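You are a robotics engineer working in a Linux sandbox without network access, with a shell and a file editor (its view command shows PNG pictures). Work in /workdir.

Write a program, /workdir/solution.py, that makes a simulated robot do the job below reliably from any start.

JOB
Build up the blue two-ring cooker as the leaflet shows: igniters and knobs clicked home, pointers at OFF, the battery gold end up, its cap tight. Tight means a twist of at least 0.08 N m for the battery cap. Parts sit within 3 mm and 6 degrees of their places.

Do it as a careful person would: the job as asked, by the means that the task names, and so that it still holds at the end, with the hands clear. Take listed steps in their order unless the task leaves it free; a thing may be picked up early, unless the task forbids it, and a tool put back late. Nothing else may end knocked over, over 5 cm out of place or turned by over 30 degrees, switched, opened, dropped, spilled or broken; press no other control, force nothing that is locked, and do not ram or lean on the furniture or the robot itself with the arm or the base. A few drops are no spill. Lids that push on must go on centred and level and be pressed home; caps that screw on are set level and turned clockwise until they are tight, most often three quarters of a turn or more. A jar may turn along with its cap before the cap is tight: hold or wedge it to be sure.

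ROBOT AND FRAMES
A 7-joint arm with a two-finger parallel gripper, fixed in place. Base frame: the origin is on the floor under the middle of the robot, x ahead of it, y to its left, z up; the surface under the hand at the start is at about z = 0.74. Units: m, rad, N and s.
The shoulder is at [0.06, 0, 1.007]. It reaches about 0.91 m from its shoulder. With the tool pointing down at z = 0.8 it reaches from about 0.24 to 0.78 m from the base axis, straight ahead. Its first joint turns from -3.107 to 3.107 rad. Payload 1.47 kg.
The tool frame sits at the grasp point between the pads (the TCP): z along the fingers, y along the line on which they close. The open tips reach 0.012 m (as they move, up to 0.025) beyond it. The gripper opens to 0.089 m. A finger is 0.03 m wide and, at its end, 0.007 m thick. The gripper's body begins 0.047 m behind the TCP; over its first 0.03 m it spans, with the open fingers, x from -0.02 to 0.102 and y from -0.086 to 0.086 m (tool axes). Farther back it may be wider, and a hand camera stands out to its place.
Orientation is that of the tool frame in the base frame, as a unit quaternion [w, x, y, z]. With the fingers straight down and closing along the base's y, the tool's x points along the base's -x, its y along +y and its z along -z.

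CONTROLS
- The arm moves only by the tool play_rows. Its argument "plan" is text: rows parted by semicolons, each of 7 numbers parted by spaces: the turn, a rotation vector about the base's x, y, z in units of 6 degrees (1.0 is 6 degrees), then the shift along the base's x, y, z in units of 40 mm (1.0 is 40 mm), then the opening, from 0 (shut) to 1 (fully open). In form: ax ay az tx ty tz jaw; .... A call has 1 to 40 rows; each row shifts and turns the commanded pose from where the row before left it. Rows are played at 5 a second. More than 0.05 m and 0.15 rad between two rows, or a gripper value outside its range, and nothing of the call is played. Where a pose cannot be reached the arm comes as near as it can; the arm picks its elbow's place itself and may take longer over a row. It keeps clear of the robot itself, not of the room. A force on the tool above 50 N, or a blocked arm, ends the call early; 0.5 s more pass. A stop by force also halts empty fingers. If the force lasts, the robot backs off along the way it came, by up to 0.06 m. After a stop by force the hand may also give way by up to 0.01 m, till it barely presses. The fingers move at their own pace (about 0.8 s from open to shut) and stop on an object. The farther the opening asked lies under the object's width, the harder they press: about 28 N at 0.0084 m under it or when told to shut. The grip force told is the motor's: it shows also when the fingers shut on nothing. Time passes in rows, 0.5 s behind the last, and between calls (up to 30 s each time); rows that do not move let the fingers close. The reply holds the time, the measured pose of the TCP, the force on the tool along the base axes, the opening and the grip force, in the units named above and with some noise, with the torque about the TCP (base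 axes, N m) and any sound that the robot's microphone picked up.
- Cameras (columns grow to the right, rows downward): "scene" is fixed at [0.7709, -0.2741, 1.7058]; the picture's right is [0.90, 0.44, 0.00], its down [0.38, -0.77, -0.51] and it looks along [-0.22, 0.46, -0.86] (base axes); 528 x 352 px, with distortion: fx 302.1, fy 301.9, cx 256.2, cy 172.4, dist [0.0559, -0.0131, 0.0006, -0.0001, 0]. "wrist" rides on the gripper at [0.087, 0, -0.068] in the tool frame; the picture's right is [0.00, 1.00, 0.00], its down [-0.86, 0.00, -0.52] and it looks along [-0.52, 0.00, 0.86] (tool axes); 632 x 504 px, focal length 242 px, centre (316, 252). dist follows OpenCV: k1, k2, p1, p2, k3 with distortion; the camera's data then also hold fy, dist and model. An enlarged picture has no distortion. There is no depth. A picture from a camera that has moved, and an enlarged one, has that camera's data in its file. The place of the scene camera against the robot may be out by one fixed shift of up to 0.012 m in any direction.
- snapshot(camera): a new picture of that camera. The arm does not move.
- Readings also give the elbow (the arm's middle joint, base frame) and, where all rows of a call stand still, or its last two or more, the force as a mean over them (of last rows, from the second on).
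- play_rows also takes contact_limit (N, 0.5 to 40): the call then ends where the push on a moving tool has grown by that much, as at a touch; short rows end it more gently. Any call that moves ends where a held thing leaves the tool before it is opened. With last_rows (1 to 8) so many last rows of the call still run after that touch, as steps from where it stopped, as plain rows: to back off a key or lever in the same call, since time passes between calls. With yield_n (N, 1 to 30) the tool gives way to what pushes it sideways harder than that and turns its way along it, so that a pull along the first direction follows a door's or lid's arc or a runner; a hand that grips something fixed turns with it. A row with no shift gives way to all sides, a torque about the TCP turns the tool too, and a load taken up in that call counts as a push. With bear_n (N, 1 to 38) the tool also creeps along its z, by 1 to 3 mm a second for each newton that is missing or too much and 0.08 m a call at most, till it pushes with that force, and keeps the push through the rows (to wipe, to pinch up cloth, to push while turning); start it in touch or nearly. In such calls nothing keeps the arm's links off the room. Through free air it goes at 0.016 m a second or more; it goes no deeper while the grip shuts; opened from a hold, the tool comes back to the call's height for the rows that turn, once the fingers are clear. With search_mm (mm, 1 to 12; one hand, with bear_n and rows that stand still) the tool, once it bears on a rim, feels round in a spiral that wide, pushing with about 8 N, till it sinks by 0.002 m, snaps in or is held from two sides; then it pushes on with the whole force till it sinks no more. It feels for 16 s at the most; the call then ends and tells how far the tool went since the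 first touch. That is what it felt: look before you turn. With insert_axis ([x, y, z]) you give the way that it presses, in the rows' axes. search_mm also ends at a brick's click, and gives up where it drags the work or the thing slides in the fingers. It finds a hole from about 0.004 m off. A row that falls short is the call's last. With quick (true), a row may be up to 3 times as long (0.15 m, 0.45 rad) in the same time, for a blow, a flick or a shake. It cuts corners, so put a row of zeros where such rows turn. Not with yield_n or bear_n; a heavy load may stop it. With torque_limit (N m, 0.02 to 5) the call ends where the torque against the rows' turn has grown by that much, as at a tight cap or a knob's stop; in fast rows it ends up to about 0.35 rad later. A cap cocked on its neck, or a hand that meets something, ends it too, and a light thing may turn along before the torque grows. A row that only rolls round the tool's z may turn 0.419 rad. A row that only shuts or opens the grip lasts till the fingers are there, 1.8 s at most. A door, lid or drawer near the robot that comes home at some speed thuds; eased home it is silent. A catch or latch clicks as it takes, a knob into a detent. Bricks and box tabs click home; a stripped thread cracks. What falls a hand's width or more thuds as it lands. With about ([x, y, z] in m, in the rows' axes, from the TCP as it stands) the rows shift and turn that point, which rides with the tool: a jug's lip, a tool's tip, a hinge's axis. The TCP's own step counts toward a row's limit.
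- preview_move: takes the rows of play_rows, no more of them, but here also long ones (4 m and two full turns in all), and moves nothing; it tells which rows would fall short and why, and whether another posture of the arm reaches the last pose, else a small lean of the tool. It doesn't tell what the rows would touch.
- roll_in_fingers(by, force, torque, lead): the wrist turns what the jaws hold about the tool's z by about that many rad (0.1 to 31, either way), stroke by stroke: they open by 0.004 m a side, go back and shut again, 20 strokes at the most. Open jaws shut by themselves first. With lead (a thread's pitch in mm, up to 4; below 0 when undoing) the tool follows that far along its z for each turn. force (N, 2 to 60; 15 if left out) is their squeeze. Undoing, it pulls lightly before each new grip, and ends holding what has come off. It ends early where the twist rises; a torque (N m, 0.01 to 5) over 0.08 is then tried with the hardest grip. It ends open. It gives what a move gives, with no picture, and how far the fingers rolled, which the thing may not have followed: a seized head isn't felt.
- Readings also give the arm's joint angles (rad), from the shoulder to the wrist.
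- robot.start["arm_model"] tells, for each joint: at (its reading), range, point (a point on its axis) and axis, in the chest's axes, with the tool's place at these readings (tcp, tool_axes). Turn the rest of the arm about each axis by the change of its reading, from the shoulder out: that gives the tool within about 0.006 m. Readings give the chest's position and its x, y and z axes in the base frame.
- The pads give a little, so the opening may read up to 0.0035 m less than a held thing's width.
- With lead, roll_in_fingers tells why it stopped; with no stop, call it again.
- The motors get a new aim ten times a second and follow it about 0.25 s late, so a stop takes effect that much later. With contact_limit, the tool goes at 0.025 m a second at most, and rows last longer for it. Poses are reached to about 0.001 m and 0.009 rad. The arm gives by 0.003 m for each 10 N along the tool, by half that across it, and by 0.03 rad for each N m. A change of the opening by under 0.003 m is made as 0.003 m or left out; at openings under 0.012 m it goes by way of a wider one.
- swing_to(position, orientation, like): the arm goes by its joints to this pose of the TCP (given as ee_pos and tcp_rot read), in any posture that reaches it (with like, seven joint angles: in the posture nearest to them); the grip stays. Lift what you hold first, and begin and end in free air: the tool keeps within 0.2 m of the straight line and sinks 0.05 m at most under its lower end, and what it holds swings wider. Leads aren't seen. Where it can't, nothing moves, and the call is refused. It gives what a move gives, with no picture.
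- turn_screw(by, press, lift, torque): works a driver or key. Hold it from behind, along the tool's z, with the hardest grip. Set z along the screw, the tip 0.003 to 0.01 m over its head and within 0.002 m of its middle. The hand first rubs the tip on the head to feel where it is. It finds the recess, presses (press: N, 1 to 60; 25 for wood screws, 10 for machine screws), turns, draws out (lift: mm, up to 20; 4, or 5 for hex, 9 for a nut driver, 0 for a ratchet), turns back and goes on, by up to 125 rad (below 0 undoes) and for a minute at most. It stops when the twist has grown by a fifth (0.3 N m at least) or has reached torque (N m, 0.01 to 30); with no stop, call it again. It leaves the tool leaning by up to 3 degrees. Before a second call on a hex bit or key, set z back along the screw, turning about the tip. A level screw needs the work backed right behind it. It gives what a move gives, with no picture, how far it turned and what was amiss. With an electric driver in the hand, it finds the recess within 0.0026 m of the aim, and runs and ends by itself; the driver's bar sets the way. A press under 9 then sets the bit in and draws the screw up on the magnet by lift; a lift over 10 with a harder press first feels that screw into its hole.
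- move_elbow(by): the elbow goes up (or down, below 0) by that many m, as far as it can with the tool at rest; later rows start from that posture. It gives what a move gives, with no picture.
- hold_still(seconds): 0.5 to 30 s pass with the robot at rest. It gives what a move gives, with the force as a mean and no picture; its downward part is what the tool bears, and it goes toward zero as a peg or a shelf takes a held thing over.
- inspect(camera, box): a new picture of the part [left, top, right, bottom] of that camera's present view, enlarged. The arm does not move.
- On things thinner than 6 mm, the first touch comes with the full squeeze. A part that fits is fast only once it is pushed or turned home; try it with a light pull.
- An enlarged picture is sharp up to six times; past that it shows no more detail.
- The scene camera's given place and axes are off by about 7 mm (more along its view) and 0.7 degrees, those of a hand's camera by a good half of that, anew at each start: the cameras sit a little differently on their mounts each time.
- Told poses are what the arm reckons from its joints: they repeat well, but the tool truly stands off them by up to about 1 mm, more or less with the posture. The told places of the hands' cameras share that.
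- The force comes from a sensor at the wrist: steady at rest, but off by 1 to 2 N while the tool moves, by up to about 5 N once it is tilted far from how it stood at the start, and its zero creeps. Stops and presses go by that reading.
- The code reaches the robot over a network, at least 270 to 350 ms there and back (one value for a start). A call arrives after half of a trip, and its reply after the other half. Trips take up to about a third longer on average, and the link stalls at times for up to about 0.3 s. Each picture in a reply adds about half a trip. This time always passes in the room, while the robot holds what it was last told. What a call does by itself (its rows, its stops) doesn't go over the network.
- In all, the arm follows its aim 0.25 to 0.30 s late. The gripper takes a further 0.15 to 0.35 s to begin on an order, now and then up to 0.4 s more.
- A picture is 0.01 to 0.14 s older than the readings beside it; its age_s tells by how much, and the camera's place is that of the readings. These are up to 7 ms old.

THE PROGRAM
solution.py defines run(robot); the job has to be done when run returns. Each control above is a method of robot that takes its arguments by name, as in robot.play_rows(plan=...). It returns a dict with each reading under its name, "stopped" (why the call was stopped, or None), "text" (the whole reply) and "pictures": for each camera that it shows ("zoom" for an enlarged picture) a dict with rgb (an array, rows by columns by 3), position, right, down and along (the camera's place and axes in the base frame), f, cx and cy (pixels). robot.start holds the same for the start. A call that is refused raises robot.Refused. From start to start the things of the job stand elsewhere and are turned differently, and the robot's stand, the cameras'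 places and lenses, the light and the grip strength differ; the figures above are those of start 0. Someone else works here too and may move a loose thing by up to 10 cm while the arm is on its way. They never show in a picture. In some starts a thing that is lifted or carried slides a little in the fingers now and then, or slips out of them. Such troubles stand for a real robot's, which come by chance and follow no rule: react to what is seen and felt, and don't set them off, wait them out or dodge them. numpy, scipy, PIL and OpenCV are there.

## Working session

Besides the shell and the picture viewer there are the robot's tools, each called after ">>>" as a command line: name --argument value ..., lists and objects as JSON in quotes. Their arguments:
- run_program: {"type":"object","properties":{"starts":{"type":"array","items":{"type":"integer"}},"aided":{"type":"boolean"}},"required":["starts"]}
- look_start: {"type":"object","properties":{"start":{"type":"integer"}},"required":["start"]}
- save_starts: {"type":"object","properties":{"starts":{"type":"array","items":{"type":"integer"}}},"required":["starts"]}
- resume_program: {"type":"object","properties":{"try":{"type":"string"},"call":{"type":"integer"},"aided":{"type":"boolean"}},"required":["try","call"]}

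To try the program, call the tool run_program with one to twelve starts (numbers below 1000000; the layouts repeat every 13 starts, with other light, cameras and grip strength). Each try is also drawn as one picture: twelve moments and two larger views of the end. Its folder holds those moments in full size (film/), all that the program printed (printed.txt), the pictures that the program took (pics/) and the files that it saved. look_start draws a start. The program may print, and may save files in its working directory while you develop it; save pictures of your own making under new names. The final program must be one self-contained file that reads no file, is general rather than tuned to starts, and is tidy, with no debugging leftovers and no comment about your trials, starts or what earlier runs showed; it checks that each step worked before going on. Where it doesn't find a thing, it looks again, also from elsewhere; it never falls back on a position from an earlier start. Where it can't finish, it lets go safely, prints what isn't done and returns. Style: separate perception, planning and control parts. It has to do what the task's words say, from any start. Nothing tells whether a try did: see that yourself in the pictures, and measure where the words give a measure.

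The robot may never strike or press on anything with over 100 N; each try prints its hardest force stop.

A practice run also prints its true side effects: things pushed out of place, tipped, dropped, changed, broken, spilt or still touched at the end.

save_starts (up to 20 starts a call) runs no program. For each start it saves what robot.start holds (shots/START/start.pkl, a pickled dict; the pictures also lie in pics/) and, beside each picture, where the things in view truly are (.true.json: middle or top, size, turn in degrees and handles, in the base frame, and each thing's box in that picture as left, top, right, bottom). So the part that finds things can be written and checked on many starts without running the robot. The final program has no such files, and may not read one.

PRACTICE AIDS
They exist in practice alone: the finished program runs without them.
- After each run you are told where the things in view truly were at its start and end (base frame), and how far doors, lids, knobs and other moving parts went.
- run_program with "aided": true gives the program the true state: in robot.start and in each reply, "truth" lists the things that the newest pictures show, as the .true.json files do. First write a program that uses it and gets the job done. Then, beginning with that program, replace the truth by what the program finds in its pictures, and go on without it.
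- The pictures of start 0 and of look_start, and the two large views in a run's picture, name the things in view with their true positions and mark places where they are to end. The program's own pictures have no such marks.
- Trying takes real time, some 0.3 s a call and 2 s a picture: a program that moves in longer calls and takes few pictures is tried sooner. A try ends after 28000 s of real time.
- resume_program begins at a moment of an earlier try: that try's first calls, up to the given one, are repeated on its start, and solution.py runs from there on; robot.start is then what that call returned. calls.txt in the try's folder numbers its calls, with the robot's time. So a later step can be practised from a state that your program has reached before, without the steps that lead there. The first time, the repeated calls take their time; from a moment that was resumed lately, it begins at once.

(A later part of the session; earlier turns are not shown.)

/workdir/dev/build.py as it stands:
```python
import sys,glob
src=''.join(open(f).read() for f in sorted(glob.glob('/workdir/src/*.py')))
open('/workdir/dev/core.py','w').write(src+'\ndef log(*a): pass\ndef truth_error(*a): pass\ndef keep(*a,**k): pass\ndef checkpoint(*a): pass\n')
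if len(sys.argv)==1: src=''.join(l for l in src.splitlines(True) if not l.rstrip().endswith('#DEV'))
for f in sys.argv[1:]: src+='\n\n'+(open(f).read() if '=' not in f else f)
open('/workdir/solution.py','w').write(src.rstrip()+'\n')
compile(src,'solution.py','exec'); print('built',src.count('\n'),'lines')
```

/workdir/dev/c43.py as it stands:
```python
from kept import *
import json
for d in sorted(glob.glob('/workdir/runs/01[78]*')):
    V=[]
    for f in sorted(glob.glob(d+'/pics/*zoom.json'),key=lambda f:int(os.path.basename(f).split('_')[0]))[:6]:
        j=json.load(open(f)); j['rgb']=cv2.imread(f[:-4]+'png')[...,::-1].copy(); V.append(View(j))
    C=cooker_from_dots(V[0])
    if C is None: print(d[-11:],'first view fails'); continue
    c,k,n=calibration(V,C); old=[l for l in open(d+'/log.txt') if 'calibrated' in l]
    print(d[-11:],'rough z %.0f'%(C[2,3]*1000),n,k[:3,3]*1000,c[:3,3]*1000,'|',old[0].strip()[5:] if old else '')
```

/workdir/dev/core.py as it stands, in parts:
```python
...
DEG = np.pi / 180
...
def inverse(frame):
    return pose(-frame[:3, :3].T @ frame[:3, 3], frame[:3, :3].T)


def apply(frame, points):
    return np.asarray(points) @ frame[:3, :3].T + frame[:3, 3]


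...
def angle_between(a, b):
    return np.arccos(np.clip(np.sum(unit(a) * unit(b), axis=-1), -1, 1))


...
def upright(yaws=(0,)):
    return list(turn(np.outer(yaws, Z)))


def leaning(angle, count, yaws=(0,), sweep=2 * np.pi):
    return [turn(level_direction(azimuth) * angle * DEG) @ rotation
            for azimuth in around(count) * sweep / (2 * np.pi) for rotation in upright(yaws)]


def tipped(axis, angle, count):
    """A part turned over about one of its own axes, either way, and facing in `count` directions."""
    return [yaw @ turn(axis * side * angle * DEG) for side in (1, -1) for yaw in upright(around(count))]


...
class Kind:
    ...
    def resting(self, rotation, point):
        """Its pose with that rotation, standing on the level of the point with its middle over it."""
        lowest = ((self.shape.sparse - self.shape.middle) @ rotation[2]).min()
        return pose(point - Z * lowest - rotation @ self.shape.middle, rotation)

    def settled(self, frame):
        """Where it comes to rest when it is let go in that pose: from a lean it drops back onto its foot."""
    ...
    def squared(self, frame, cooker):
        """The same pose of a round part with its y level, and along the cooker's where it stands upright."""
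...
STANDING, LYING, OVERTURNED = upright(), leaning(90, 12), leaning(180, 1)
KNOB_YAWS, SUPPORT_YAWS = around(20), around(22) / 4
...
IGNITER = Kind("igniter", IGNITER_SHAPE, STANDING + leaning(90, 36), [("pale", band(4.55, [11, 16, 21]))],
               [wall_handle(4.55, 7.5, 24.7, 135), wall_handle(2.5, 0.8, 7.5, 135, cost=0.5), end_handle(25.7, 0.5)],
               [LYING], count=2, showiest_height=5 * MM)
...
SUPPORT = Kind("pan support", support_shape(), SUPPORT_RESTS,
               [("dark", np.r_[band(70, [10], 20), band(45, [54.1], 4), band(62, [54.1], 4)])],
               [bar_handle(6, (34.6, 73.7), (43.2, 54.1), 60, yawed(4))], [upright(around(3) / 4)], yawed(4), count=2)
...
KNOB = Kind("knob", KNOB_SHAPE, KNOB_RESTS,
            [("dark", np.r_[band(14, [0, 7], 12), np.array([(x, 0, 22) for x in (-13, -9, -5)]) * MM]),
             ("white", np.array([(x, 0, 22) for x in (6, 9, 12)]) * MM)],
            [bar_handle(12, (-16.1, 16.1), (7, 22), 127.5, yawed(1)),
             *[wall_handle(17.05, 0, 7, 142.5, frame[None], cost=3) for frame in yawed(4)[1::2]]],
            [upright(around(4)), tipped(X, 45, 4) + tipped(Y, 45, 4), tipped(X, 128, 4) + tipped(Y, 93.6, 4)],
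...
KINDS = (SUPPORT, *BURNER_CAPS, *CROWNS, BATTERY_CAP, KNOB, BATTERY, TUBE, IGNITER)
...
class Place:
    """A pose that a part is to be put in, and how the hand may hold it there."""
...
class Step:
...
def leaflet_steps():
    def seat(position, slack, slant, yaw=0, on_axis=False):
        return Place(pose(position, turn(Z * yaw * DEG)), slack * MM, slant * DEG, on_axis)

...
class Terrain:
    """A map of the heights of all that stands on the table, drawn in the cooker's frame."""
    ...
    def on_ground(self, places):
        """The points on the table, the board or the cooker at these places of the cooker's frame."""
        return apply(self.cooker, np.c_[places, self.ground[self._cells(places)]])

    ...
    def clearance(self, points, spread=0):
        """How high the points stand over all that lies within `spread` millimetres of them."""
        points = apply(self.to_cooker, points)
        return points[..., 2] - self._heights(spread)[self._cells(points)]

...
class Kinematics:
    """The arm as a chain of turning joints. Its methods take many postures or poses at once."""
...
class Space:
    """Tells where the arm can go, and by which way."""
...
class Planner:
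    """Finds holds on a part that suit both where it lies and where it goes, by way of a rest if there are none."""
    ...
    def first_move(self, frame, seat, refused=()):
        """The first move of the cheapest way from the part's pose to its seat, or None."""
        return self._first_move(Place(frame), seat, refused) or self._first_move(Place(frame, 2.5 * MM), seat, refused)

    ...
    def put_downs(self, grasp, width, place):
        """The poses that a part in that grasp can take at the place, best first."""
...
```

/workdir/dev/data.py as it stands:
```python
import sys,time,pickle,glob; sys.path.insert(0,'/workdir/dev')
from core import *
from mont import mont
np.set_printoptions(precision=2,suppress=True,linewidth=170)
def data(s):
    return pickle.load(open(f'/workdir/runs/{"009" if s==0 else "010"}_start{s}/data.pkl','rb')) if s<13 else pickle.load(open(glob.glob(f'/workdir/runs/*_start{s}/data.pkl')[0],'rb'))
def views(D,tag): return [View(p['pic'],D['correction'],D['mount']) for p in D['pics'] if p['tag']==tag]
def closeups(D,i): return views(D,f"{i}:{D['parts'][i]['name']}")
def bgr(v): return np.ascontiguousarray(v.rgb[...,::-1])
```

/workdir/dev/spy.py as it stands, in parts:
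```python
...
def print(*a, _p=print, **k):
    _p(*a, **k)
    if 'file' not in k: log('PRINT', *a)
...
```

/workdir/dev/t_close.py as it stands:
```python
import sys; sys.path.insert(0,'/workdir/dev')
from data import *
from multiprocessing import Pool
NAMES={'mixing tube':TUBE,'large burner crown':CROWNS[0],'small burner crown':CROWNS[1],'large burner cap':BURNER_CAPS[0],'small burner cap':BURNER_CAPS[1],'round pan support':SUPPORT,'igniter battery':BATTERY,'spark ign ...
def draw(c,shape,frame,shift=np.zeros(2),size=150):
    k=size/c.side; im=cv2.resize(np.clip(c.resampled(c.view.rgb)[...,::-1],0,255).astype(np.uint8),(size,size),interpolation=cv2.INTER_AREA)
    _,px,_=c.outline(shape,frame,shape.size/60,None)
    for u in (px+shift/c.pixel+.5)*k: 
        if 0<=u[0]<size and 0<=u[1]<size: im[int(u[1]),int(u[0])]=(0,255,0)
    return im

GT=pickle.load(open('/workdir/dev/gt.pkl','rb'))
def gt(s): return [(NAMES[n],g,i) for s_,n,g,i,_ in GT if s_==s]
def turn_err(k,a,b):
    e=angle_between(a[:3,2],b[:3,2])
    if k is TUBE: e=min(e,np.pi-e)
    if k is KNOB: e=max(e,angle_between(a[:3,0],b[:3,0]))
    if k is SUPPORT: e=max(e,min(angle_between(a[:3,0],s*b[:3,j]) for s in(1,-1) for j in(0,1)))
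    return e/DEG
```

```bash
cd /workdir/dev; export OMP_NUM_THREADS=1 OPENBLAS_NUM_THREADS=1; python3 build.py >/dev/null; sed -i 's/\[:6\]:/[:11]:/' c43.py; time python3 c43.py; cat kept.py; cat mock.py
```

```text
017_start26 rough z 797 32 [ 1.1 -0.3 -8.5] [490.  177.8 804.4] | calibrated 26 0.12 [ 1.1 -0.2 -8.5] [490.  177.8 804.4]
017_start27 rough z 804 31 [-0.7 -3.7 -3. ] [455.3 213.7 804.3] | calibrated 31 0.24 [-0.7 -3.7 -3. ] [455.3 213.7 804.3]
017_start28 rough z 803 28 [-0.9  2.7 -1.4] [489.6 247.2 805.5] | calibrated 28 0.14 [-0.9  2.7 -1.4] [489.6 247.2 805.5]
017_start29 rough z 811 30 [ 1.9 -2.9  6.1] [453.4 142.2 804.4] | calibrated 30 0.2 [ 1.9 -2.9  6.1] [453.4 142.2 804.4]
017_start30 rough z 810 29 [-2.2  0.5  7.4] [454.6 284.2 804.4] | calibrated 29 0.07 [-2.2  0.5  7.4] [454.6 284.2 804.4]
017_start31 rough z 805 28 [-1.2  2.6  1.4] [454.9 284.4 804.4] | calibrated 28 0.21 [-1.2  2.6  1.4] [454.9 284.4 804.4]
017_start32 rough z 804 29 [ 0.6 -2.3 -0.4] [372.  -69.3 804. ] | calibrated 29 0.14 [ 0.6 -2.3 -0.4] [372.  -69.3 804. ]
017_start33 rough z 799 31 [ 1.3 -1.  -5.3] [560.  177.8 803.4] | calibrated 31 0.14 [ 1.3 -1.  -5.3] [560.  177.8 803.4]
017_start35 rough z 811 29 [-3.   0.1  7.3] [453.5 213.1 804.1] | calibrated 27 0.11 [-3.   0.1  7.3] [453.5 213.2 804.1]
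017_start36 rough z 802 32 [ 1.7  0.4 -1.6] [ 371.4 -170.6  803.5] | calibrated 32 0.31 [ 1.7  0.4 -1.6] [ 371.4 -170.6  803.5]
017_start37 rough z 800 36 [ 3.4 -4.9 -8.7] [ 423.2 -169.7  804.4] | calibrated 32 0.14 [ 3.7 -5.3 -8.5] [ 423.4 -169.6  804.4]
017_start38 rough z 810 30 [ 3.3 -3.2  5.1] [525.2 214.7 803.9] | calibrated 30 0.14 [ 3.3 -3.2  5.1] [525.2 214.7 803.9]
018_start39 rough z 802 30 [-1.2 -3.  -3.8] [490.1 177.1 804. ] | calibrated 30 0.18 [-1.2 -3.  -3.8] [490.1 177.1 804. ]
018_start40 rough z 803 31 [ 0.6  0.4 -3. ] [454.7 214.3 805.2] | calibrated 31 0.19 [ 0.6  0.4 -3. ] [454.7 214.3 805.2]
018_start41 rough z 804 29 [0.8 1.3 1.2] [489.7 248.7 804.2] | calibrated 29 0.18 [0.8 1.3 1.2] [489.7 248.7 804.2]
018_start42 rough z 813 29 [ 4.2  1.  11.3] [453.4 142.9 804.3] | 
018_start43 rough z 803 27 [0.5 3.8 0.3] [454.1 284.3 804.5] | calibrated 27 0.17 [0.5 3.8 0.3] [454.1 284.3 804.5]
018_start45 rough z 797 29 [-0.5  6.8 -4.6] [372.9 -69.7 804.1] | calibrated 27 0.13 [-0.6  6.6 -4.6] [372.9 -69.7 804.3]
018_start46 rough z 802 31 [-1.3 -2.6 -3.9] [559.4 178.9 804.4] | calibrated 31 0.16 [-1.3 -2.6 -3.9] [559.4 178.9 804.4]
018_start47 rough z 802 28 [ 2.9  2.6 -1.5] [418.3 178.6 804.1] | calibrated 28 0.14 [ 2.9  2.6 -1.5] [418.3 178.6 804.1]
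018_start48 rough z 807 31 [ 0.5 -0.3  2.3] [453.3 213.1 804.8] | calibrated 31 0.25 [ 0.5 -0.3  2.3] [453.3 213.1 804.8]
018_start49 rough z 803 34 [ 0.6 -4.1 -4.6] [ 372.5 -169.4  804.6] | calibrated 34 0.16 [ 0.6 -4.1 -4.6] [ 372.5 -169.4  804.6]
018_start50 rough z 801 34 [-0.7 -0.2 -4.2] [ 422.3 -169.8  804.3] | calibrated 34 0.19 [-0.7 -0.2 -4.2] [ 422.3 -169.8  804.3]
018_start51 rough z 804 32 [-0.5 -0.4 -0.3] [524.7 215.  804.6] | calibrated 32 0.29 [-0.5 -0.4 -0.3] [524.7 215.  804.6]
import sys,time,pickle,glob,os; sys.path.insert(0,'/workdir/dev')
from core import *
from mont import mont
np.set_printoptions(precision=1,suppress=True,linewidth=190)
class Run:
    def __init__(s,d):
        s.d=d; s.pics,s.kept=pickle.load(open(d+'/pics.pkl','rb'))
        s.st=pickle.load(open(sorted(glob.glob(d+'/state*.pkl'),key=os.path.getmtime)[-1],'rb'))
        if isinstance(s.st,list): s.states=s.st; s.st=s.st[-1]
        files=[f for f in sorted(glob.glob(d+'/pics/*.png'),key=lambda f:int(os.path.basename(f).split('_')[0])) if not os.path.basename(f).startswith('000_')]
        s.file=dict(zip(sorted(s.pics)[::-1],files[::-1]))
    def view(s,n):
        p=s.pics[n]; rgb=cv2.imread(s.file[n])[...,::-1].copy()
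        return View(dict(p['pic'],rgb=rgb),s.st['correction'],s.st['mount'],p['gap'])
    def terrain(s,k,skip=None):
        return Terrain(s.st['cooker'],[(KINDS[i].shape,f) for i,f,h in k['parts'] if not h and f is not None and (skip is None or np.linalg.norm(f[:3,3]-skip[:3,3])>.004 or i!=k['kind'])])
    def err(s,n,kind,frame):
        names={'large crown': 'large burner crown', 'small crown': 'small burner crown', 'pan support': 'round pan support', 'battery': 'igniter battery', 'igniter': 'spark igniter', 'knob': 'control knob'}
        near=[t for t in s.pics[n]['truth'] or [] if t['name']==names.get(kind.name,kind.name)]
        if not near: return ''
        m=apply(frame,Z*12.85*MM) if kind is IGNITER else kind.middle(frame); t=min(near,key=lambda t:np.linalg.norm(t['centre']-m))
        return f"{(m-t['centre'])*1000} t{angle_between(frame[:3,2],Z)/DEG:.0f}/{t.get('tilt')}"
def draw(view,shape,frame,im=None,col=(0,255,0)):
    if im is None: im=np.ascontiguousarray(view.rgb[...,::-1])
    p,_=shape.outline(apply(inverse(frame),view.eye),shape.size/90)
    for q in view.project(apply(frame,p)): cv2.circle(im,(int(round(q[0])),int(round(q[1]))),1,col,-1)
    return im
"""Control-flow test: a kinematic fake robot; perception results are replaced by the fake's truth."""
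import sys; sys.path.insert(0,'/workdir/dev')
import core; from t_close import *
S=int(sys.argv[1]); rng=np.random.default_rng(int(sys.argv[2]) if len(sys.argv)>2 else 0); P=float(sys.argv[3]) if len(sys.argv)>3 else 0
D=data(S); start=pickle.load(open(f'/workdir/shots/{S}/start.pkl','rb')); TRUE=[[k,g.copy()] for k,g,_ in gt(S)]
class Fake:
    Refused=type('Refused',(Exception,),{})
    def __init__(s):
        s.start=start; s.K=Kinematics(start); s.tool=pose(start['ee_pos'],FINGERS_DOWN); s.q=np.array(start['joint angles']); s.gap=.0888; s.held=None; s.n=0; s.fz=0
    def reply(s,stopped=None,**k):
        s.n+=1; s.q=s.K.solve(s.tool[None],s.q)[0][0]
        return dict(k,stopped=stopped,text='every row is in reach',clock=s.n,ee_pos=s.tool[:3,3].copy(),tcp_rot=np.roll(Rotation.from_matrix(s.tool[:3,:3]).as_quat(),1),ft_force=[0,0,s.fz],finger_gap=s.gap,**{'joint angles':s.q})
    def play_rows(s,plan,**o):
        rows=np.array([r.split() for r in plan.split(';')],float); assert len(rows)<=40 and np.linalg.norm(rows[:,3:6],axis=1).max()*.04<=.05 and np.linalg.norm(rows[:,:3],axis=1).max()*6*DEG<=.15
        for r in rows:
            s.tool=pose(s.tool[:3,3]+r[3:6]*.04,turn(r[:3]*6*DEG)@s.tool[:3,:3]); s.q=s.K.solve(s.tool[None],s.q)[0][0]
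        want=rows[-1,6]*.0888
        if s.held and want>0: s.held=None
        if want==0 and s.gap>0 and not s.held and not rows[:,:6].any():
            t=min([t for t in TRUE if t[0] is JOB.pending[0].kind],key=lambda t:np.linalg.norm(apply(t[1],t[0].shape.sparse)-apply(s.tool,Z*.018),axis=1).min()); s.held=(t,inverse(s.tool)@t[1]); s.gap=JOB.hand.width-.0005
        if s.held: s.held[0][1]=s.tool@s.held[1]
        else: s.gap=want
        if s.held and len(rows)>8 and not o and rng.random()<P:
            t=s.held[0]; s.held=None; s.gap=0; pts,rad=JOB.site.terrain().bare_spots(); ok=rad>t[0].shape.size/2+.005 if t[0] is not SUPPORT else rad>.075
            t[1]=t[0].resting((t[0].rests[-1] if rng.random()<.5 and t[0] is not SUPPORT else np.eye(3)) if t[0] is not IGNITER else t[0].rests[-1],pts[ok][np.linalg.norm(pts[ok]-s.tool[:3,3],axis=1).argmin()]); return s.reply('the held thing left the tool')
        if s.gap==0 and o.get('contact_limit')==2.0: s.tool=shifted(s.tool,Z*.007); s.touch=1; return s.reply('touch')
        if s.gap==0 and not o and getattr(s,'touch',0): s.touch=0; return s.reply(heard='snap')
        if s.held and o.get('contact_limit')==4.0 and rng.random()<P*3: s.tool=shifted(s.tool,Z*.012); return s.reply('touch')
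        if s.held and 'bear_n' in o and rng.random()<.7: s.tool=shifted(s.tool,-Z*.011); s.held[0][1]=s.tool@s.held[1]
        return s.reply()
    def preview_move(s,plan): return s.reply()
    def swing_to(s,position,orientation,like):
        s.tool=pose(position,Rotation.from_quat(np.roll(orientation,-1)).as_matrix()); s.q=np.array(like); return s.reply()
    def roll_in_fingers(s,by,torque,lead):
        if by<0: return s.reply()
        s.held=None; s.gap=.044; return s.reply('torque asked',**{'fingers rolled':6. if rng.random()>P*4 else 1.})
    def inspect(s,camera,box):
        c=s.tool@D['mount']; return {'pictures':{'zoom':dict(rgb=np.zeros((504,632,3),np.uint8),f=600,cx=316,cy=252,position=c[:3,3],right=c[:3,0],down=c[:3,1],along=c[:3,2])}}
def near(kind,p,lim=.015):
    t=min((t for t in TRUE if t[0] is kind),key=lambda t:np.linalg.norm(kind.middle(t[1])-p))
    return Match(t[1],.7,.7) if np.linalg.norm(kind.middle(t[1])-p)<lim else Match(pose(p),.2,0)
core.locate=lambda kind,views,p,reach,terrain,hints=():near(kind,p)
core.best_match=lambda kind,frames,*a,**k:near(kind,kind.middle(frames[0]))
core.refine=lambda shape,frame,*a,**k:(frame,0)
core.find_parts=lambda kind,count,views,terrain,*a:[Match(t[1],.7,.7) for t in TRUE if t[0] is kind and all(np.linalg.norm(f[:3,3]-t[1][:3,3])>.004 for _,f in terrain.things)]
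def cal(s,v): s.cooker=D['cooker']
Workplace.find_cooker=lambda s:None; Workplace.calibrate=cal
A0=Assembly.__init__
def init(s,site):
    global JOB; JOB=s; A0(s,site)
Assembly.__init__=init
if len(sys.argv)>4: core.log=print
t0=time.time(); F=Fake(); core.run(F); print(S,'calls',F.n,'rounds',list(JOB.rounds.values()),'%.0fs'%(time.time()-t0))
real	0m22.005s
user	0m21.085s
sys	0m0.821s
```

```bash
cd /workdir/dev; cat t9.py; echo ------; cat t10.py; echo ------; cat s1.py; echo -----; cat drop.py; echo ----; cat spy.py; echo; echo ----; cat where.py
```

```text
import os
from t_close import *
def one(s):
    D=data(s); K=Kinematics(D['start']); C=D['cooker']; parts=[(k,k.squared(g,C)) for k,g,_ in gt(s)]; fitted=[]; out=[]
    for st in leaflet_steps()[:int(os.environ.get("N",99))]:
        c=[p for p in parts if p[0] is st.kind]
        if not c: continue
        p=c[0]; parts=[q for q in parts if q is not p]; seat=Place(C@st.seat.frame,st.seat.slack,st.seat.slant,st.seat.on_axis)
        t0=time.time(); P=Planner(Space(K,Terrain(C,[(k.shape,f) for k,f in parts+fitted])),st.kind); f=p[1]; txt=f"{s:2d} {st.name:18s} tilt {angle_between(f[:3,2],Z)/DEG:3.0f}"; n=0
        for _ in range(4):
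            m=P.first_move(f,seat)
            if m is None: txt+=' NONE'; n=9; break
            t=f@m.grasp; pd=P.put_downs(m.grasp,m.width,m.place); n+=1
            txt+=f" | c{m.cost:.1f} w{m.width*1000:.0f} pick{angle_between(t[:3,2],-Z)/DEG:.0f}"
            if not len(pd): txt+=' NOPUT'; n=9; break
            t=pd[0]@m.grasp; txt+=f" put{angle_between(t[:3,2],-Z)/DEG:.0f}"
            if m.place is seat: break
            f=st.kind.squared(pd[0],C); txt+=f" {'lie' if abs(f[2,2])<.5 else 'stand'}{(apply(inverse(C),f[:3,3])*1000).round().astype(int)[:2]}"
        fitted.append((st.kind,seat.frame)); out.append((n,m.cost if m else 0,txt+f" {time.time()-t0:.1f}s"))
    return out
if __name__=='__main__':
    t=time.time()
    for k in KINDS: print(k.name,sum(len(g.costs) for g in k.grips),round(time.time()-t,1),end='; ')
    print()
    S=[int(a) for a in sys.argv[1:]]
    R=sum(Pool(2).map(one,S or range(13)),[])
    for n,c,t in R:
        if S or n>1 or c>3.5: print(t)
------
from t_close import *
ims=[];L=[]
for s in range(13):
    D=data(s); C=D['cooker']; G=gt(s); T=Terrain(C,[(k.shape,g) for k,g,_ in G])
    for k,g,i in G:
        if k is IGNITER:
            c=T._cells(apply(inverse(C),k.middle(g))); h=T._widened[0][c[0]-60:c[0]+60,c[1]-60:c[1]+60].T[::-1]
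            im=cv2.applyColorMap(np.uint8(np.clip((h+.066)/.07,0,1)*255),cv2.COLORMAP_TURBO); a=(inverse(C)@g)[:3,2]
            cv2.line(im,(60,60),(int(60+20*a[0]),int(60-20*a[1])),(255,255,255)); ims.append(im); L.append(s)
mont(ims,9,'/workdir/dev/a.png',1.3,L)
------
"""Re-runs the survey on the recorded pictures of aided runs."""
from kept import *
from multiprocessing import Pool
NAMES={'large crown': 'large burner crown', 'small crown': 'small burner crown', 'pan support': 'round pan support', 'battery': 'igniter battery', 'igniter': 'spark igniter', 'knob': 'control knob'}
def one(d):
    R=Run(d); n0=R.states[0]['n']; ns=[n for n in sorted(R.pics) if n<=n0][-10:]; V=[R.view(n) for n in ns]
    truth=[t for n in ns for t in R.pics[n]['truth'] or []]
    site=Workplace.__new__(Workplace); site.cooker=R.st['cooker']; site.parts=[]; site.held=None; out=[]
    for kind in KINDS:
        ms=find_parts(kind,kind.count,V,site.terrain(),SEARCH_OUTLINE); site.parts+=[Part(kind,m.frame) for m in ms[:kind.count]]
        T=np.array([t['centre'] for t in truth if t['name']==NAMES.get(kind.name,kind.name)])
        for i,m in enumerate(ms):
            e=np.linalg.norm(T-kind.middle(m.frame),axis=1).min()*1000 if len(T) else 999
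            out.append((d[-11:],kind.name,i<kind.count,e,m.edges,m.colours,m.score,apply(inverse(site.cooker),kind.middle(m.frame))*1000))
    return out
if __name__=='__main__':
    D=[d for p in sys.argv[1].split(',') for d in sorted(glob.glob('/workdir/runs/'+p+'*')) if os.path.exists(d+'/states.pkl')]
    O=sum(Pool(2).map(one,D,1),[]); pickle.dump(O,open('/tmp/s1.pkl','wb')); np.set_printoptions(precision=2)
    for o in O:
        if o[2]!=(o[3]<10): print(*o[:3],'err %.0f e%.2f c%.2f s%.2f'%o[3:7],o[7].round())
    for k in KINDS: print(k.name,'true',np.sort([o[6] for o in O if o[1]==k.name and o[3]<10])[:6],'false',np.sort([o[6] for o in O if o[1]==k.name and o[3]>=10])[-4:])
-----
DROP_P = 0.45; DROPPED = set(); RNG = None
_follow, _hover, _advance, _build = Arm.follow, Handler.hover_over, Assembly.advance, Assembly.build
Assembly.ROUNDS = 10
def advance(self, step):
    global STEP; STEP = step; _advance(self, step)
def hover(self, place, height):
    global RNG
    if RNG is None: RNG = np.random.default_rng(int(abs(self.site.cooker[:3, 3].sum()) * 1e7))
    if STEP not in DROPPED and RNG.random() < (0.25 if STEP.kind in (IGNITER, SUPPORT) else DROP_P): self.arm.drop = self.width; DROPPED.add(STEP)
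    try: return _hover(self, place, height)
    finally: self.arm.drop = None
def follow(self, path, stride=0.04, rest=0, **options):
    rows = self._rows(path, stride)
    if not getattr(self, 'drop', None) or len(rows) < 5 or options: return _follow(self, path, stride, rest, **options)
    k = int(RNG.integers(1, min(len(rows) - 2, 30))); first = self._plan(rows[:k]); self.jaw = (self.drop + 5 * MM) / Hand.OPEN
    self._read(self.robot.play_rows(plan=first + '; ' + self._plan((rows[k:k + 3] + [np.zeros(6)] * 5)[:6])))
    log('DROP row', k, 'of', len(rows), apply(inverse(SPY.site.cooker), self.tool[:3, 3]) * 1000)
    self.drop = None; self.open_to(0); raise Slipped('dropped for practice')
def build(self):
    for _ in range(4):
        try: return _build(self)
        except Stuck as e:
            print('GAVE UP', e); s = self.pending[0]; self.done.add(s); self.fastened.add(s)
Arm.follow, Handler.hover_over, Assembly.advance, Assembly.build = follow, hover, advance, build
----
import pickle, time, traceback
np.set_printoptions(precision=1, suppress=True, linewidth=200)
TRUE_NAMES = {'mixing tube': 'mixing tube', 'large crown': 'large burner crown', 'small crown': 'small burner crown', 'pan support': 'round pan support', 'battery': 'igniter battery', 'igniter': 'spark igniter', 'knob': 'control knob'}
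LOG = open('log.txt', 'w'); CALLS = open('replies.txt', 'w'); SPY = None; LAST = 99; RESUME = None
def log(*a): print(f'[{SPY.n}]', *[round(x, 2) if isinstance(x, float) else x for x in a], file=LOG, flush=True)
def truth_error(kind, frame):
    near = [t for t in SPY.truth or [] if t['name'] == TRUE_NAMES.get(kind.name, kind.name)]
    if not near: return ''
    m = apply(frame, Z * 12.85 * MM) if kind is IGNITER else kind.middle(frame)
    t = min(near, key=lambda t: np.linalg.norm(t['centre'] - m))
    return f"<est-true {(m - t['centre']) * 1000} tilt {angle_between(frame[:3, 2], Z) / DEG:.0f}/{t.get('tilt')}>"
KEPT = []; SUBSETS = None
def keep(tag, **k): KEPT.append(dict(k, tag=tag, n=max(SPY.pics), parts=[(KINDS.index(p.kind), p.frame, p is SPY.site.held or p.missing) for p in SPY.site.parts]))
class Spy:
    def __init__(s, robot):
        s._r = robot; s.start = robot.start; s.Refused = robot.Refused; s.n = 0; s.truth = None; s.pics = {}
    def __getattr__(s, name):
        f = getattr(s._r, name)
        def call(**k):
            s.n += 1
            try: r = f(**k)
            except s.Refused as e: log('REFUSED', name, e); raise
            if r.get('pictures'): s.truth = r.get('truth')
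            for c, p in (r.get('pictures') or {}).items(): s.pics[s.n] = dict(pic=dict(p, rgb=None), truth=r.get('truth'), tool=s.site.arm.tool, gap=s.site.arm.gap)
            print(s.n, name, {a: b for a, b in k.items() if a != 'plan'}, k.get('plan', '').count(';') + 1, ' | '.join(r['text'].split('\n')), file=CALLS, flush=True)
            if r.get('stopped') and 'changed by as much' not in r['stopped']: log('STOP', name, r['stopped'])
            if name == 'swing_to': log('swing')
            if name == 'preview_move' and 'every row' not in r['text']: log('PREVIEW', r['text'][:160])
            if r.get('heard'): log('SOUND', str(r['heard'])[:120])
            return r
        return call
LASTSTEP = None
def checkpoint(job, step):
    global LASTSTEP
    site, ix = job.site, job.steps.index
    if step is not LASTSTEP: log('=====', ix(step), step.name, 'clock', site.arm.reply['clock'])
    LASTSTEP = step
    state = dict(n=SPY.n, cooker=site.cooker, correction=site.arm.correction, mount=site.arm.told_mount, start=SPY.start if not STATES else None, jaw=site.arm.jaw,
                 parts=[(KINDS.index(p.kind), p.frame, p.missing, p.sure) for p in site.parts], done=[ix(s) for s in job.done], fastened=[ix(s) for s in job.fastened],
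                 assigned={ix(s): site.parts.index(p) for s, p in job.parts.items()}, step=ix(step))
    STATES.append(state); pickle.dump(STATES, open('states.pkl', 'wb')); pickle.dump((SPY.pics, KEPT), open('pics.pkl', 'wb'))
    if ix(step) >= LAST: raise Stuck('dev stop')
STATES = []
def print(*a, _p=print, **k):
    _p(*a, **k)
    if 'file' not in k: log('PRINT', *a)
def run(robot):
    global SPY
    SPY = Spy(robot); t0 = time.process_time()
    try:
        if RESUME:
            sts = pickle.load(open(f'/workdir/runs/{RESUME[0]}/states.pkl', 'rb')); st = [s for s in sts if s['n'] == RESUME[1]][0]; SPY.start = sts[0]['start']; SPY.n = st['n']
            site = SPY.site = Workplace(SPY); site.cooker = st['cooker']; site.arm.correction = st['correction']; site.arm.told_mounts = [st['mount']] * 30; site.arm.jaw = st['jaw']
            site.parts = [Part(KINDS[k], *r) for k, *r in st['parts']]; site.arm.follow([], rest=1)
            job = Assembly(site); job.done = {job.steps[i] for i in st['done']}; job.fastened = {job.steps[i] for i in st['fastened']}
            job.parts = {job.steps[i]: site.parts[j] for i, j in st['assigned'].items()}
        else:
            site = SPY.site = Workplace(SPY); job = Assembly(site); site.calibrate(site.find_cooker()); site.survey()
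        job.build(); print('BUILT')
    except Exception:
        log(traceback.format_exc()); print(traceback.format_exc()[-150:])
    site.stand_clear()
    log('cpu', time.process_time() - t0); pickle.dump((SPY.pics, KEPT), open('pics.pkl', 'wb'))

----
"""where.py RUN name a b: true places (cooker frame) of things with that word in the pictures of calls a..b"""
from kept import *
R=Run('/workdir/runs/'+sys.argv[1]); Ci=inverse(R.st['cooker']); last={}
for n in sorted(R.pics):
    if int(sys.argv[3])<=n<=int(sys.argv[4]):
        for t in R.pics[n]['truth'] or []:
            if sys.argv[2] in t['name']:
                p=tuple((apply(Ci,t['centre'])*1000/4).round().astype(int)*4); last.setdefault((t['name'],str([int(x) for x in p]),t.get('tilt')),[]).append(n)
for k,v in last.items(): print(k,v[:22])
```

```bash
cd /workdir; for s in 41 43 46 47 48; do echo "== $s"; tail -n 12 runs/018_start$s/log.txt | cut -c1-200; done
```

```text
== 41
[1128] misfit 1.4 0.4 0.3 [1.2 0.8 0.4]
[1128] ===== 7 small burner cap clock 2284.3
[1134] measure small burner cap e 0.76 c 0.85 moved [ 0.1  0.1 -0.1] <est-true [ 0.9 -0.3  0.1] tilt 0/0>
[1134] misfit 1.5 -0.0 0.3 [ 0.3  1.4 -0. ]
[1134] ===== 8 left pan support clock 2296.8
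[1140] measure pan support e 0.63 c 0.79 moved [ 0.3  0.  -0.3] <est-true [0.7 0.4 0.4] tilt 0/0>
[1140] misfit 1.0 -0.9 0.3 [ 0.8  0.5 -0.9]
[1140] ===== 9 right pan support clock 2308.5
[1146] measure pan support e 0.65 c 0.85 moved [-0.  -0.1 -0.2] <est-true [ 0.4 -0.2  0.4] tilt 0/0>
[1146] misfit 1.1 -0.8 0.5 [-0.   1.1 -0.8]
[1146] PRINT BUILT
[1148] cpu 382.25
== 43
[1088] misfit 1.0 0.5 0.5 [-0.1  1.   0.5]
[1088] ===== 7 small burner cap clock 2126.9
[1094] measure small burner cap e 0.79 c 0.82 moved [ 0.3 -0.1 -0.6] <est-true [-0.  -0.   0.4] tilt 1/0>
[1094] misfit 1.5 -2.0 0.9 [-1.2  1.  -2. ]
[1094] ===== 8 left pan support clock 2137.4
[1100] measure pan support e 0.63 c 0.83 moved [0.2 0.3 0.3] <est-true [0.1 0.5 1.1] tilt 0/0>
[1100] misfit 1.4 -0.4 0.1 [-0.3  1.4 -0.4]
[1100] ===== 9 right pan support clock 2147.9
[1106] measure pan support e 0.62 c 0.78 moved [ 0.3 -0.1  0.2] <est-true [0.1 0.4 1.2] tilt 0/0>
[1106] misfit 0.9 -0.3 0.2 [-0.6  0.7 -0.3]
[1106] PRINT BUILT
[1108] cpu 326.8
== 46
[1383] PRINT GAVE UP the right knob could not be fitted
[1383] ===== 6 large burner cap clock 2790.2
[1389] measure large burner cap e 0.75 c 0.30 moved [-0.2  0.1 -0.2] <est-true [-0.5  1.4  0.3] tilt 0/0>
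[1389] misfit 0.6 0.1 0.2 [-0.3  0.5  0.1]
[1389] ===== 8 left pan support clock 2798.8
[1395] measure pan support e 0.62 c 0.78 moved [ 0.   0.2 -0.5] <est-true [-0.8  0.6  0.5] tilt 0/0>
[1395] misfit 0.7 -0.9 0.2 [-0.7  0.3 -0.9]
[1395] ===== 9 right pan support clock 2809.9
[1401] measure pan support e 0.64 c 0.74 moved [ 0.  -0.1 -0.4] <est-true [-0.9  1.   0.6] tilt 0/0>
[1401] misfit 0.9 -0.8 0.3 [-0.8  0.4 -0.8]
[1401] PRINT BUILT
[1403] cpu 502.62
== 47
[1325] misfit 1.2 0.5 0.1 [-1.  -0.6  0.5]
[1325] ===== 7 small burner cap clock 2891.3
[1331] measure small burner cap e 0.75 c 0.94 moved [-0.2 -0.2  0.3] <est-true [-0.1  0.2  0.2] tilt 0/0>
[1331] misfit 0.6 0.3 0.2 [-0.6  0.1  0.3]
[1331] ===== 8 left pan support clock 2904.6
[1337] measure pan support e 0.63 c 0.87 moved [-0.4  0.2  0.2] <est-true [-0.7  0.5  0.8] tilt 0/0>
[1337] misfit 1.6 -0.3 0.1 [-1.6 -0.3 -0.3]
[1337] ===== 9 right pan support clock 2915.4
[1343] measure pan support e 0.62 c 0.93 moved [-0.3  0.2  0.5] <est-true [-0.3  0.4  0.8] tilt 0/0>
[1343] misfit 0.9 -0.4 0.3 [-0.9  0.  -0.4]
[1343] PRINT BUILT
[1345] cpu 444.63
== 48
[1122] misfit 0.6 0.5 0.3 [-0.  -0.6  0.5]
[1122] ===== 7 small burner cap clock 2346.5
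[1128] measure small burner cap e 0.75 c 0.90 moved [-0.   0.2  0. ] <est-true [-1.  -1.   0.7] tilt 0/0>
[1128] misfit 1.0 0.0 0.2 [-0.9  0.5  0. ]
[1128] ===== 8 left pan support clock 2356.7
[1134] measure pan support e 0.61 c 0.91 moved [ 0.3 -0.2 -0.2] <est-true [-1.  -0.   1.1] tilt 0/0>
[1134] misfit 0.7 -0.7 0.3 [-0.6 -0.6 -0.7]
[1134] ===== 9 right pan support clock 2365.4
[1140] measure pan support e 0.64 c 0.94 moved [ 0.2  0.  -0.2] <est-true [-0.8 -0.3  1.1] tilt 0/0>
[1140] misfit 0.7 -0.8 0.2 [-0.6  0.5 -0.8]
[1140] PRINT BUILT
[1142] cpu 407.96
```

```bash
cd /workdir/dev; cat > p1.py <<'EOF'
"""Planner chain from random dropped poses."""
import os
from t_close import *
def stable(kind):
    n=kind.name
    if 'crown' in n: return [STANDING,OVERTURNED,leaning(90,30)]
    if 'burner cap' in n: return [STANDING,OVERTURNED]
    if kind is KNOB: return [upright(KNOB_YAWS),tipped(X,128,20),tipped(Y,93.6,20),leaning(180,1,KNOB_YAWS)]
    if kind is SUPPORT: return [upright(SUPPORT_YAWS)]
    if kind is IGNITER: return [leaning(90,36)]
    return [STANDING,leaning(90,36),OVERTURNED]
def one(a):
    s,seed=a; rng=np.random.default_rng(seed*13+s)
    D=data(s); K=Kinematics(D['start']); C=D['cooker']; parts=[(k,k.squared(g,C)) for k,g,_ in gt(s)]; fitted=[]; out=[]
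    for st in leaflet_steps():
        c=[p for p in parts if p[0] is st.kind]
        if not c: continue
        p=c[0]; parts=[q for q in parts if q is not p]; seat=Place(C@st.seat.frame,st.seat.slack,st.seat.slant,st.seat.on_axis)
        if any(w in st.name for w in os.environ.get('W','').split(',')):
            T=Terrain(C,[(k.shape,f) for k,f in parts+fitted]); t0=time.time(); P=Planner(Space(K,T),st.kind)
            sets=stable(st.kind); rs=sets[rng.integers(len(sets))]; R=C[:3,:3]@rs[rng.integers(len(rs))]
            for _ in range(300):
                a=apply(inverse(C),p[1][:3,3])[:2]; pl=a+rng.random()*(st.seat.frame[:2,3]-a)+rng.normal(0,.04,2)
                f=st.kind.resting(R,T.on_ground(pl[None])[0]); cl=T.clearance(apply(f,st.kind.shape.sparse))
                if -.0003<cl.min()<.0005 and pl[1]>-.15: break
            f=st.kind.squared(f,C); txt=f"{s:2d}/{seed} {st.name:18s} at {(pl*1000).round()} tilt {angle_between(f[:3,2],Z)/DEG:3.0f}"; n=0
            for _ in range(5):
                m=P.first_move(f,seat)
                if m is None: txt+=' NONE'; n=9; break
                t=f@m.grasp; pd=P.put_downs(m.grasp,m.width,m.place); n+=1
                txt+=f" | c{m.cost:.1f} w{m.width*1000:.0f} pick{angle_between(t[:3,2],-Z)/DEG:.0f}"
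                if not len(pd): txt+=' NOPUT'; n=9; break
                t=pd[0]@m.grasp; txt+=f" put{angle_between(t[:3,2],-Z)/DEG:.0f}"
                if m.place is seat: break
                txt+=f" t{angle_between(pd[0][:3,2],Z)/DEG:.0f}"; f=st.kind.squared(st.kind.settled(pd[0]),C)
            out.append((n,txt+f" {time.time()-t0:.1f}s"))
        fitted.append((st.kind,seat.frame))
    return out
if __name__=='__main__':
    for k in KINDS: k.grips
    R=sum(Pool(2).map(one,[(s,seed) for seed in range(int(sys.argv[1]),int(sys.argv[2])) for s in range(13)],1),[])
    print(np.bincount([n for n,_ in R]))
    for n,t in R:
        if n>int(os.environ.get('M',2)): print(t)
EOF
export OMP_NUM_THREADS=1 OPENBLAS_NUM_THREADS=1; time timeout 570 python3 p1.py 0 1
```

```text
real	9m30.014s
user	0m4.899s
sys	0m1.121s
```

```bash
cd /workdir/dev; pkill -f p1.py; python3 - <<'EOF'
s=open('p1.py').read()
s=s.replace('''out.append((n,txt+f" {time.time()-t0:.1f}s"))''','''out.append((n,txt+f" {time.time()-t0:.1f}s")); print(*out[-1],flush=True)''')
s=s[:s.index("    for n,t in R:")]
open('p1.py','w').write(s)
EOF
export OMP_NUM_THREADS=1 OPENBLAS_NUM_THREADS=1; nohup python3 p1.py 0 1 > /tmp/p1.txt 2>&1 &
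sleep 200; cat /tmp/p1.txt
```

```text
2  1/0 left igniter       at [-21.  58.] tilt  90 | c4.6 w9 pick0 put0 t90 | c2.1 w9 pick60 put30 3.8s
2  0/0 left igniter       at [213. -35.] tilt  90 | c7.0 w26 pick30 put0 t90 | c2.3 w9 pick60 put30 3.9s
2  1/0 right igniter      at [-151.  -13.] tilt  90 | c5.0 w9 pick0 put0 t90 | c2.5 w9 pick53 put38 3.9s
2  0/0 right igniter      at [  2. 121.] tilt  90 | c5.3 w9 pick8 put8 t90 | c2.3 w9 pick60 put30 4.0s
1  1/0 left mixing tube   at [146.  45.] tilt   0 | c0.9 w16 pick23 put23 1.0s
2  0/0 left mixing tube   at [483.  20.] tilt  90 | c6.0 w16 pick30 put60 t180 | c0.9 w16 pick23 put23 10.5s
2  1/0 right mixing tube  at [-156.  149.] tilt  90 | c5.5 w16 pick68 put23 t0 | c1.2 w16 pick0 put0 10.8s
1  0/0 right mixing tube  at [-114.   17.] tilt  90 | c5.5 w16 pick68 put23 10.3s
1  0/0 large crown        at [-283.   63.] tilt  90 | c2.3 w58 pick47 put45 0.5s
2  0/0 small crown        at [163.  59.] tilt  90 | c2.8 w44 pick15 put15 t60 | c0.2 w44 pick0 put0 17.0s
1  0/0 large burner cap   at [-220.   34.] tilt   0 | c0.9 w58 pick0 put0 0.7s
1  0/0 small burner cap   at [241.  64.] tilt   0 | c0.9 w44 pick0 put0 0.6s
1  0/0 left pan support   at [301. 117.] tilt   0 | c0.0 w6 pick0 put0 0.3s
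1  0/0 right pan support  at [-326.  125.] tilt   0 | c0.0 w6 pick0 put0 0.3s
1  0/0 battery            at [-23. -16.] tilt  90 | c3.8 w14 pick47 put45 0.8s
1  0/0 battery cap        at [36.  5.] tilt   0 | c0.1 w29 pick0 put0 0.6s
9  1/0 large crown        at [-393.  -47.] tilt 180 NONE 33.8s
2  0/0 left knob          at [-128.  -68.] tilt  94 | c3.6 w12 pick26 put23 t45 | c0.0 w12 pick0 put0 6.2s
2  2/0 left igniter       at [ 135. -143.] tilt  90 | c5.0 w9 pick0 put0 t90 | c2.4 w9 pick53 put38 4.1s
2  2/0 right igniter      at [-191. -124.] tilt  90 | c4.9 w9 pick0 put0 t90 | c1.9 w9 pick68 put23 4.4s
1  2/0 left mixing tube   at [314. -71.] tilt   0 | c0.9 w16 pick15 put15 0.8s
2  2/0 right mixing tube  at [-48.  30.] tilt  90 | c6.2 w16 pick23 put67 t180 | c1.2 w16 pick0 put0 12.1s
9  1/0 small crown        at [198.  17.] tilt 180 NONE 34.1s
9  2/0 large crown        at [-335.   58.] tilt 180 NONE 32.6s
9  1/0 large burner cap   at [-205.   65.] tilt 180 NONE 26.5s
9  1/0 small burner cap   at [215.  41.] tilt 180 NONE 26.8s
1  1/0 left pan support   at [355. 196.] tilt   0 | c0.0 w6 pick8 put8 0.3s
1  1/0 right pan support  at [-356.  134.] tilt   0 | c0.0 w6 pick0 put0 0.3s
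3  2/0 small crown        at [232.  85.] tilt 180 | c10.2 w44 pick53 put53 t180 | c5.7 w44 pick60 put60 t60 | c0.2 w44 pick0 put0 37.5s
2  1/0 battery            at [-44. -17.] tilt 180 | c7.4 w14 pick60 put30 t90 | c3.2 w14 pick60 put30 7.3s
3  1/0 battery cap        at [ 38. -81.] tilt 180 | c7.7 w29 pick45 put45 t90 | c3.7 w29 pick30 put60 t0 | c0.1 w29 pick0 put0 7.1s
1  1/0 left knob          at [101. -88.] tilt   0 | c0.1 w12 pick0 put0 0.2s
9  1/0 right knob         at [-36.   3.] tilt 128 NONE 13.3s
1  3/0 left igniter       at [153. -30.] tilt  90 | c3.4 w9 pick58 put38 0.8s
9  2/0 large burner cap   at [-213.   60.] tilt 180 NONE 26.2s
2  3/0 right igniter      at [-225.   57.] tilt  90 | c5.3 w9 pick0 put0 t90 | c2.3 w9 pick60 put30 3.7s
1  2/0 small burner cap   at [137.  18.] tilt   0 | c0.9 w44 pick0 put0 0.6s
1  2/0 left pan support   at [282. 147.] tilt   0 | c0.0 w6 pick0 put0 0.2s
1  2/0 right pan support  at [-361.   92.] tilt   0 | c0.0 w6 pick0 put0 0.2s
2  2/0 battery            at [ 45. -25.] tilt  90 | c5.4 w14 pick30 put60 t0 | c1.1 w14 pick0 put0 8.4s
2  3/0 left mixing tube   at [140.  69.] tilt  90 | c6.4 w16 pick60 put30 t180 | c0.9 w16 pick23 put23 11.3s
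1  3/0 right mixing tube  at [-412.   36.] tilt 180 | c1.2 w16 pick0 put0 0.9s
1  3/0 large crown        at [-274.  132.] tilt   0 | c0.2 w58 pick0 put0 0.6s
1  3/0 small crown        at [166. 125.] tilt   0 | c0.2 w44 pick0 put0 0.6s
2  2/0 battery cap        at [  6. -71.] tilt  90 | c4.6 w29 pick23 put67 t0 | c0.1 w29 pick0 put0 6.4s
2  2/0 left knob          at [-38.  28.] tilt  94 | c3.9 w12 pick41 put53 t0 | c0.0 w12 pick0 put0 1.2s
1  2/0 right knob         at [-95. -53.] tilt   0 | c0.5 w12 pick8 put8 0.2s
1  4/0 left igniter       at [49. 43.] tilt  90 | c2.4 w9 pick53 put38 0.8s
```

```bash
sleep 420; tail -n +49 /tmp/p1.txt | awk '$1>2'; wc -l /tmp/p1.txt
```

```text
3  4/0 left mixing tube   at [186. 109.] tilt  90 | c12.8 w16 pick17 put8 t90 | c5.2 w16 pick68 put23 t180 | c0.9 w16 pick15 put15 31.6s
9  3/0 left knob          at [ 91. -65.] tilt 180 NONE 13.0s
9  3/0 right knob         at [ 61. -85.] tilt 180 NONE 13.9s
9  4/0 small burner cap   at [275.  23.] tilt 180 NONE 26.8s
9  5/0 small crown        at [422. -16.] tilt 180 NONE 30.8s
3  4/0 battery cap        at [ 42. -56.] tilt 180 | c8.9 w29 pick53 put38 t90 | c3.7 w29 pick30 put60 t0 | c0.1 w29 pick0 put0 7.4s
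9  4/0 left knob          at [ 100. -123.] tilt 180 NONE 13.7s
9  5/0 large burner cap   at [-247.   -7.] tilt 180 NONE 26.7s
9  5/0 left knob          at [-35. -10.] tilt 128 NONE 15.2s
9  5/0 right knob         at [-151.  -66.] tilt 128 NONE 15.4s
9  6/0 small crown        at [333.   2.] tilt 180 NONE 38.7s
9  7/0 small burner cap   at [217.  44.] tilt 180 NONE 30.1s
3  6/0 battery cap        at [ 57. -25.] tilt 180 | c8.2 w29 pick60 put30 t90 | c4.2 w29 pick30 put60 t0 | c0.6 w29 pick0 put0 11.8s
9  6/0 left knob          at [ 68. -96.] tilt 180 NONE 14.8s
9  6/0 right knob         at [50. 23.] tilt 180 NONE 14.6s
3  8/0 battery cap        at [117. -14.] tilt 180 | c9.5 w29 pick67 put27 t90 | c3.7 w29 pick30 put60 t0 | c0.1 w29 pick0 put0 7.4s
9  8/0 right knob         at [ 77. -28.] tilt 128 NONE 13.4s
3  9/0 right mixing tube  at [-73. -10.] tilt  90 | c9.2 w16 pick0 put0 t90 | c5.7 w16 pick60 put30 t180 | c1.2 w16 pick0 put0 21.4s
9  9/0 large burner cap   at [-264.  -10.] tilt 180 NONE 26.9s
3  9/0 battery cap        at [ 56. -30.] tilt 180 | c7.1 w29 pick60 put30 t90 | c3.7 w29 pick30 put60 t0 | c0.1 w29 pick0 put0 7.2s
9  9/0 left knob          at [ 57. -70.] tilt 180 NONE 13.2s
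9 10/0 large crown        at [-326.  -54.] tilt 180 NONE 36.1s
3 10/0 small crown        at [415. 136.] tilt 180 | c9.9 w44 pick38 put38 t180 | c5.8 w44 pick60 put60 t60 | c0.2 w44 pick0 put0 41.8s
9 11/0 large crown        at [-365.  -21.] tilt 180 NONE 35.8s
9 10/0 large burner cap   at [-209.   19.] tilt 180 NONE 28.4s
3 11/0 small crown        at [218.  73.] tilt 180 | c9.3 w44 pick38 put38 t180 | c5.7 w44 pick67 put53 t60 | c0.2 w44 pick0 put0 42.1s
3 10/0 battery cap        at [ 70. -89.] tilt 180 | c7.9 w29 pick45 put45 t90 | c4.0 w29 pick30 put60 t0 | c0.4 w29 pick0 put0 7.8s
9 11/0 small burner cap   at [230.  87.] tilt 180 NONE 29.5s
9 10/0 left knob          at [ 16. -28.] tilt 128 NONE 14.1s
9 11/0 left knob          at [-51.  19.] tilt 128 NONE 14.0s
172 /tmp/p1.txt
```

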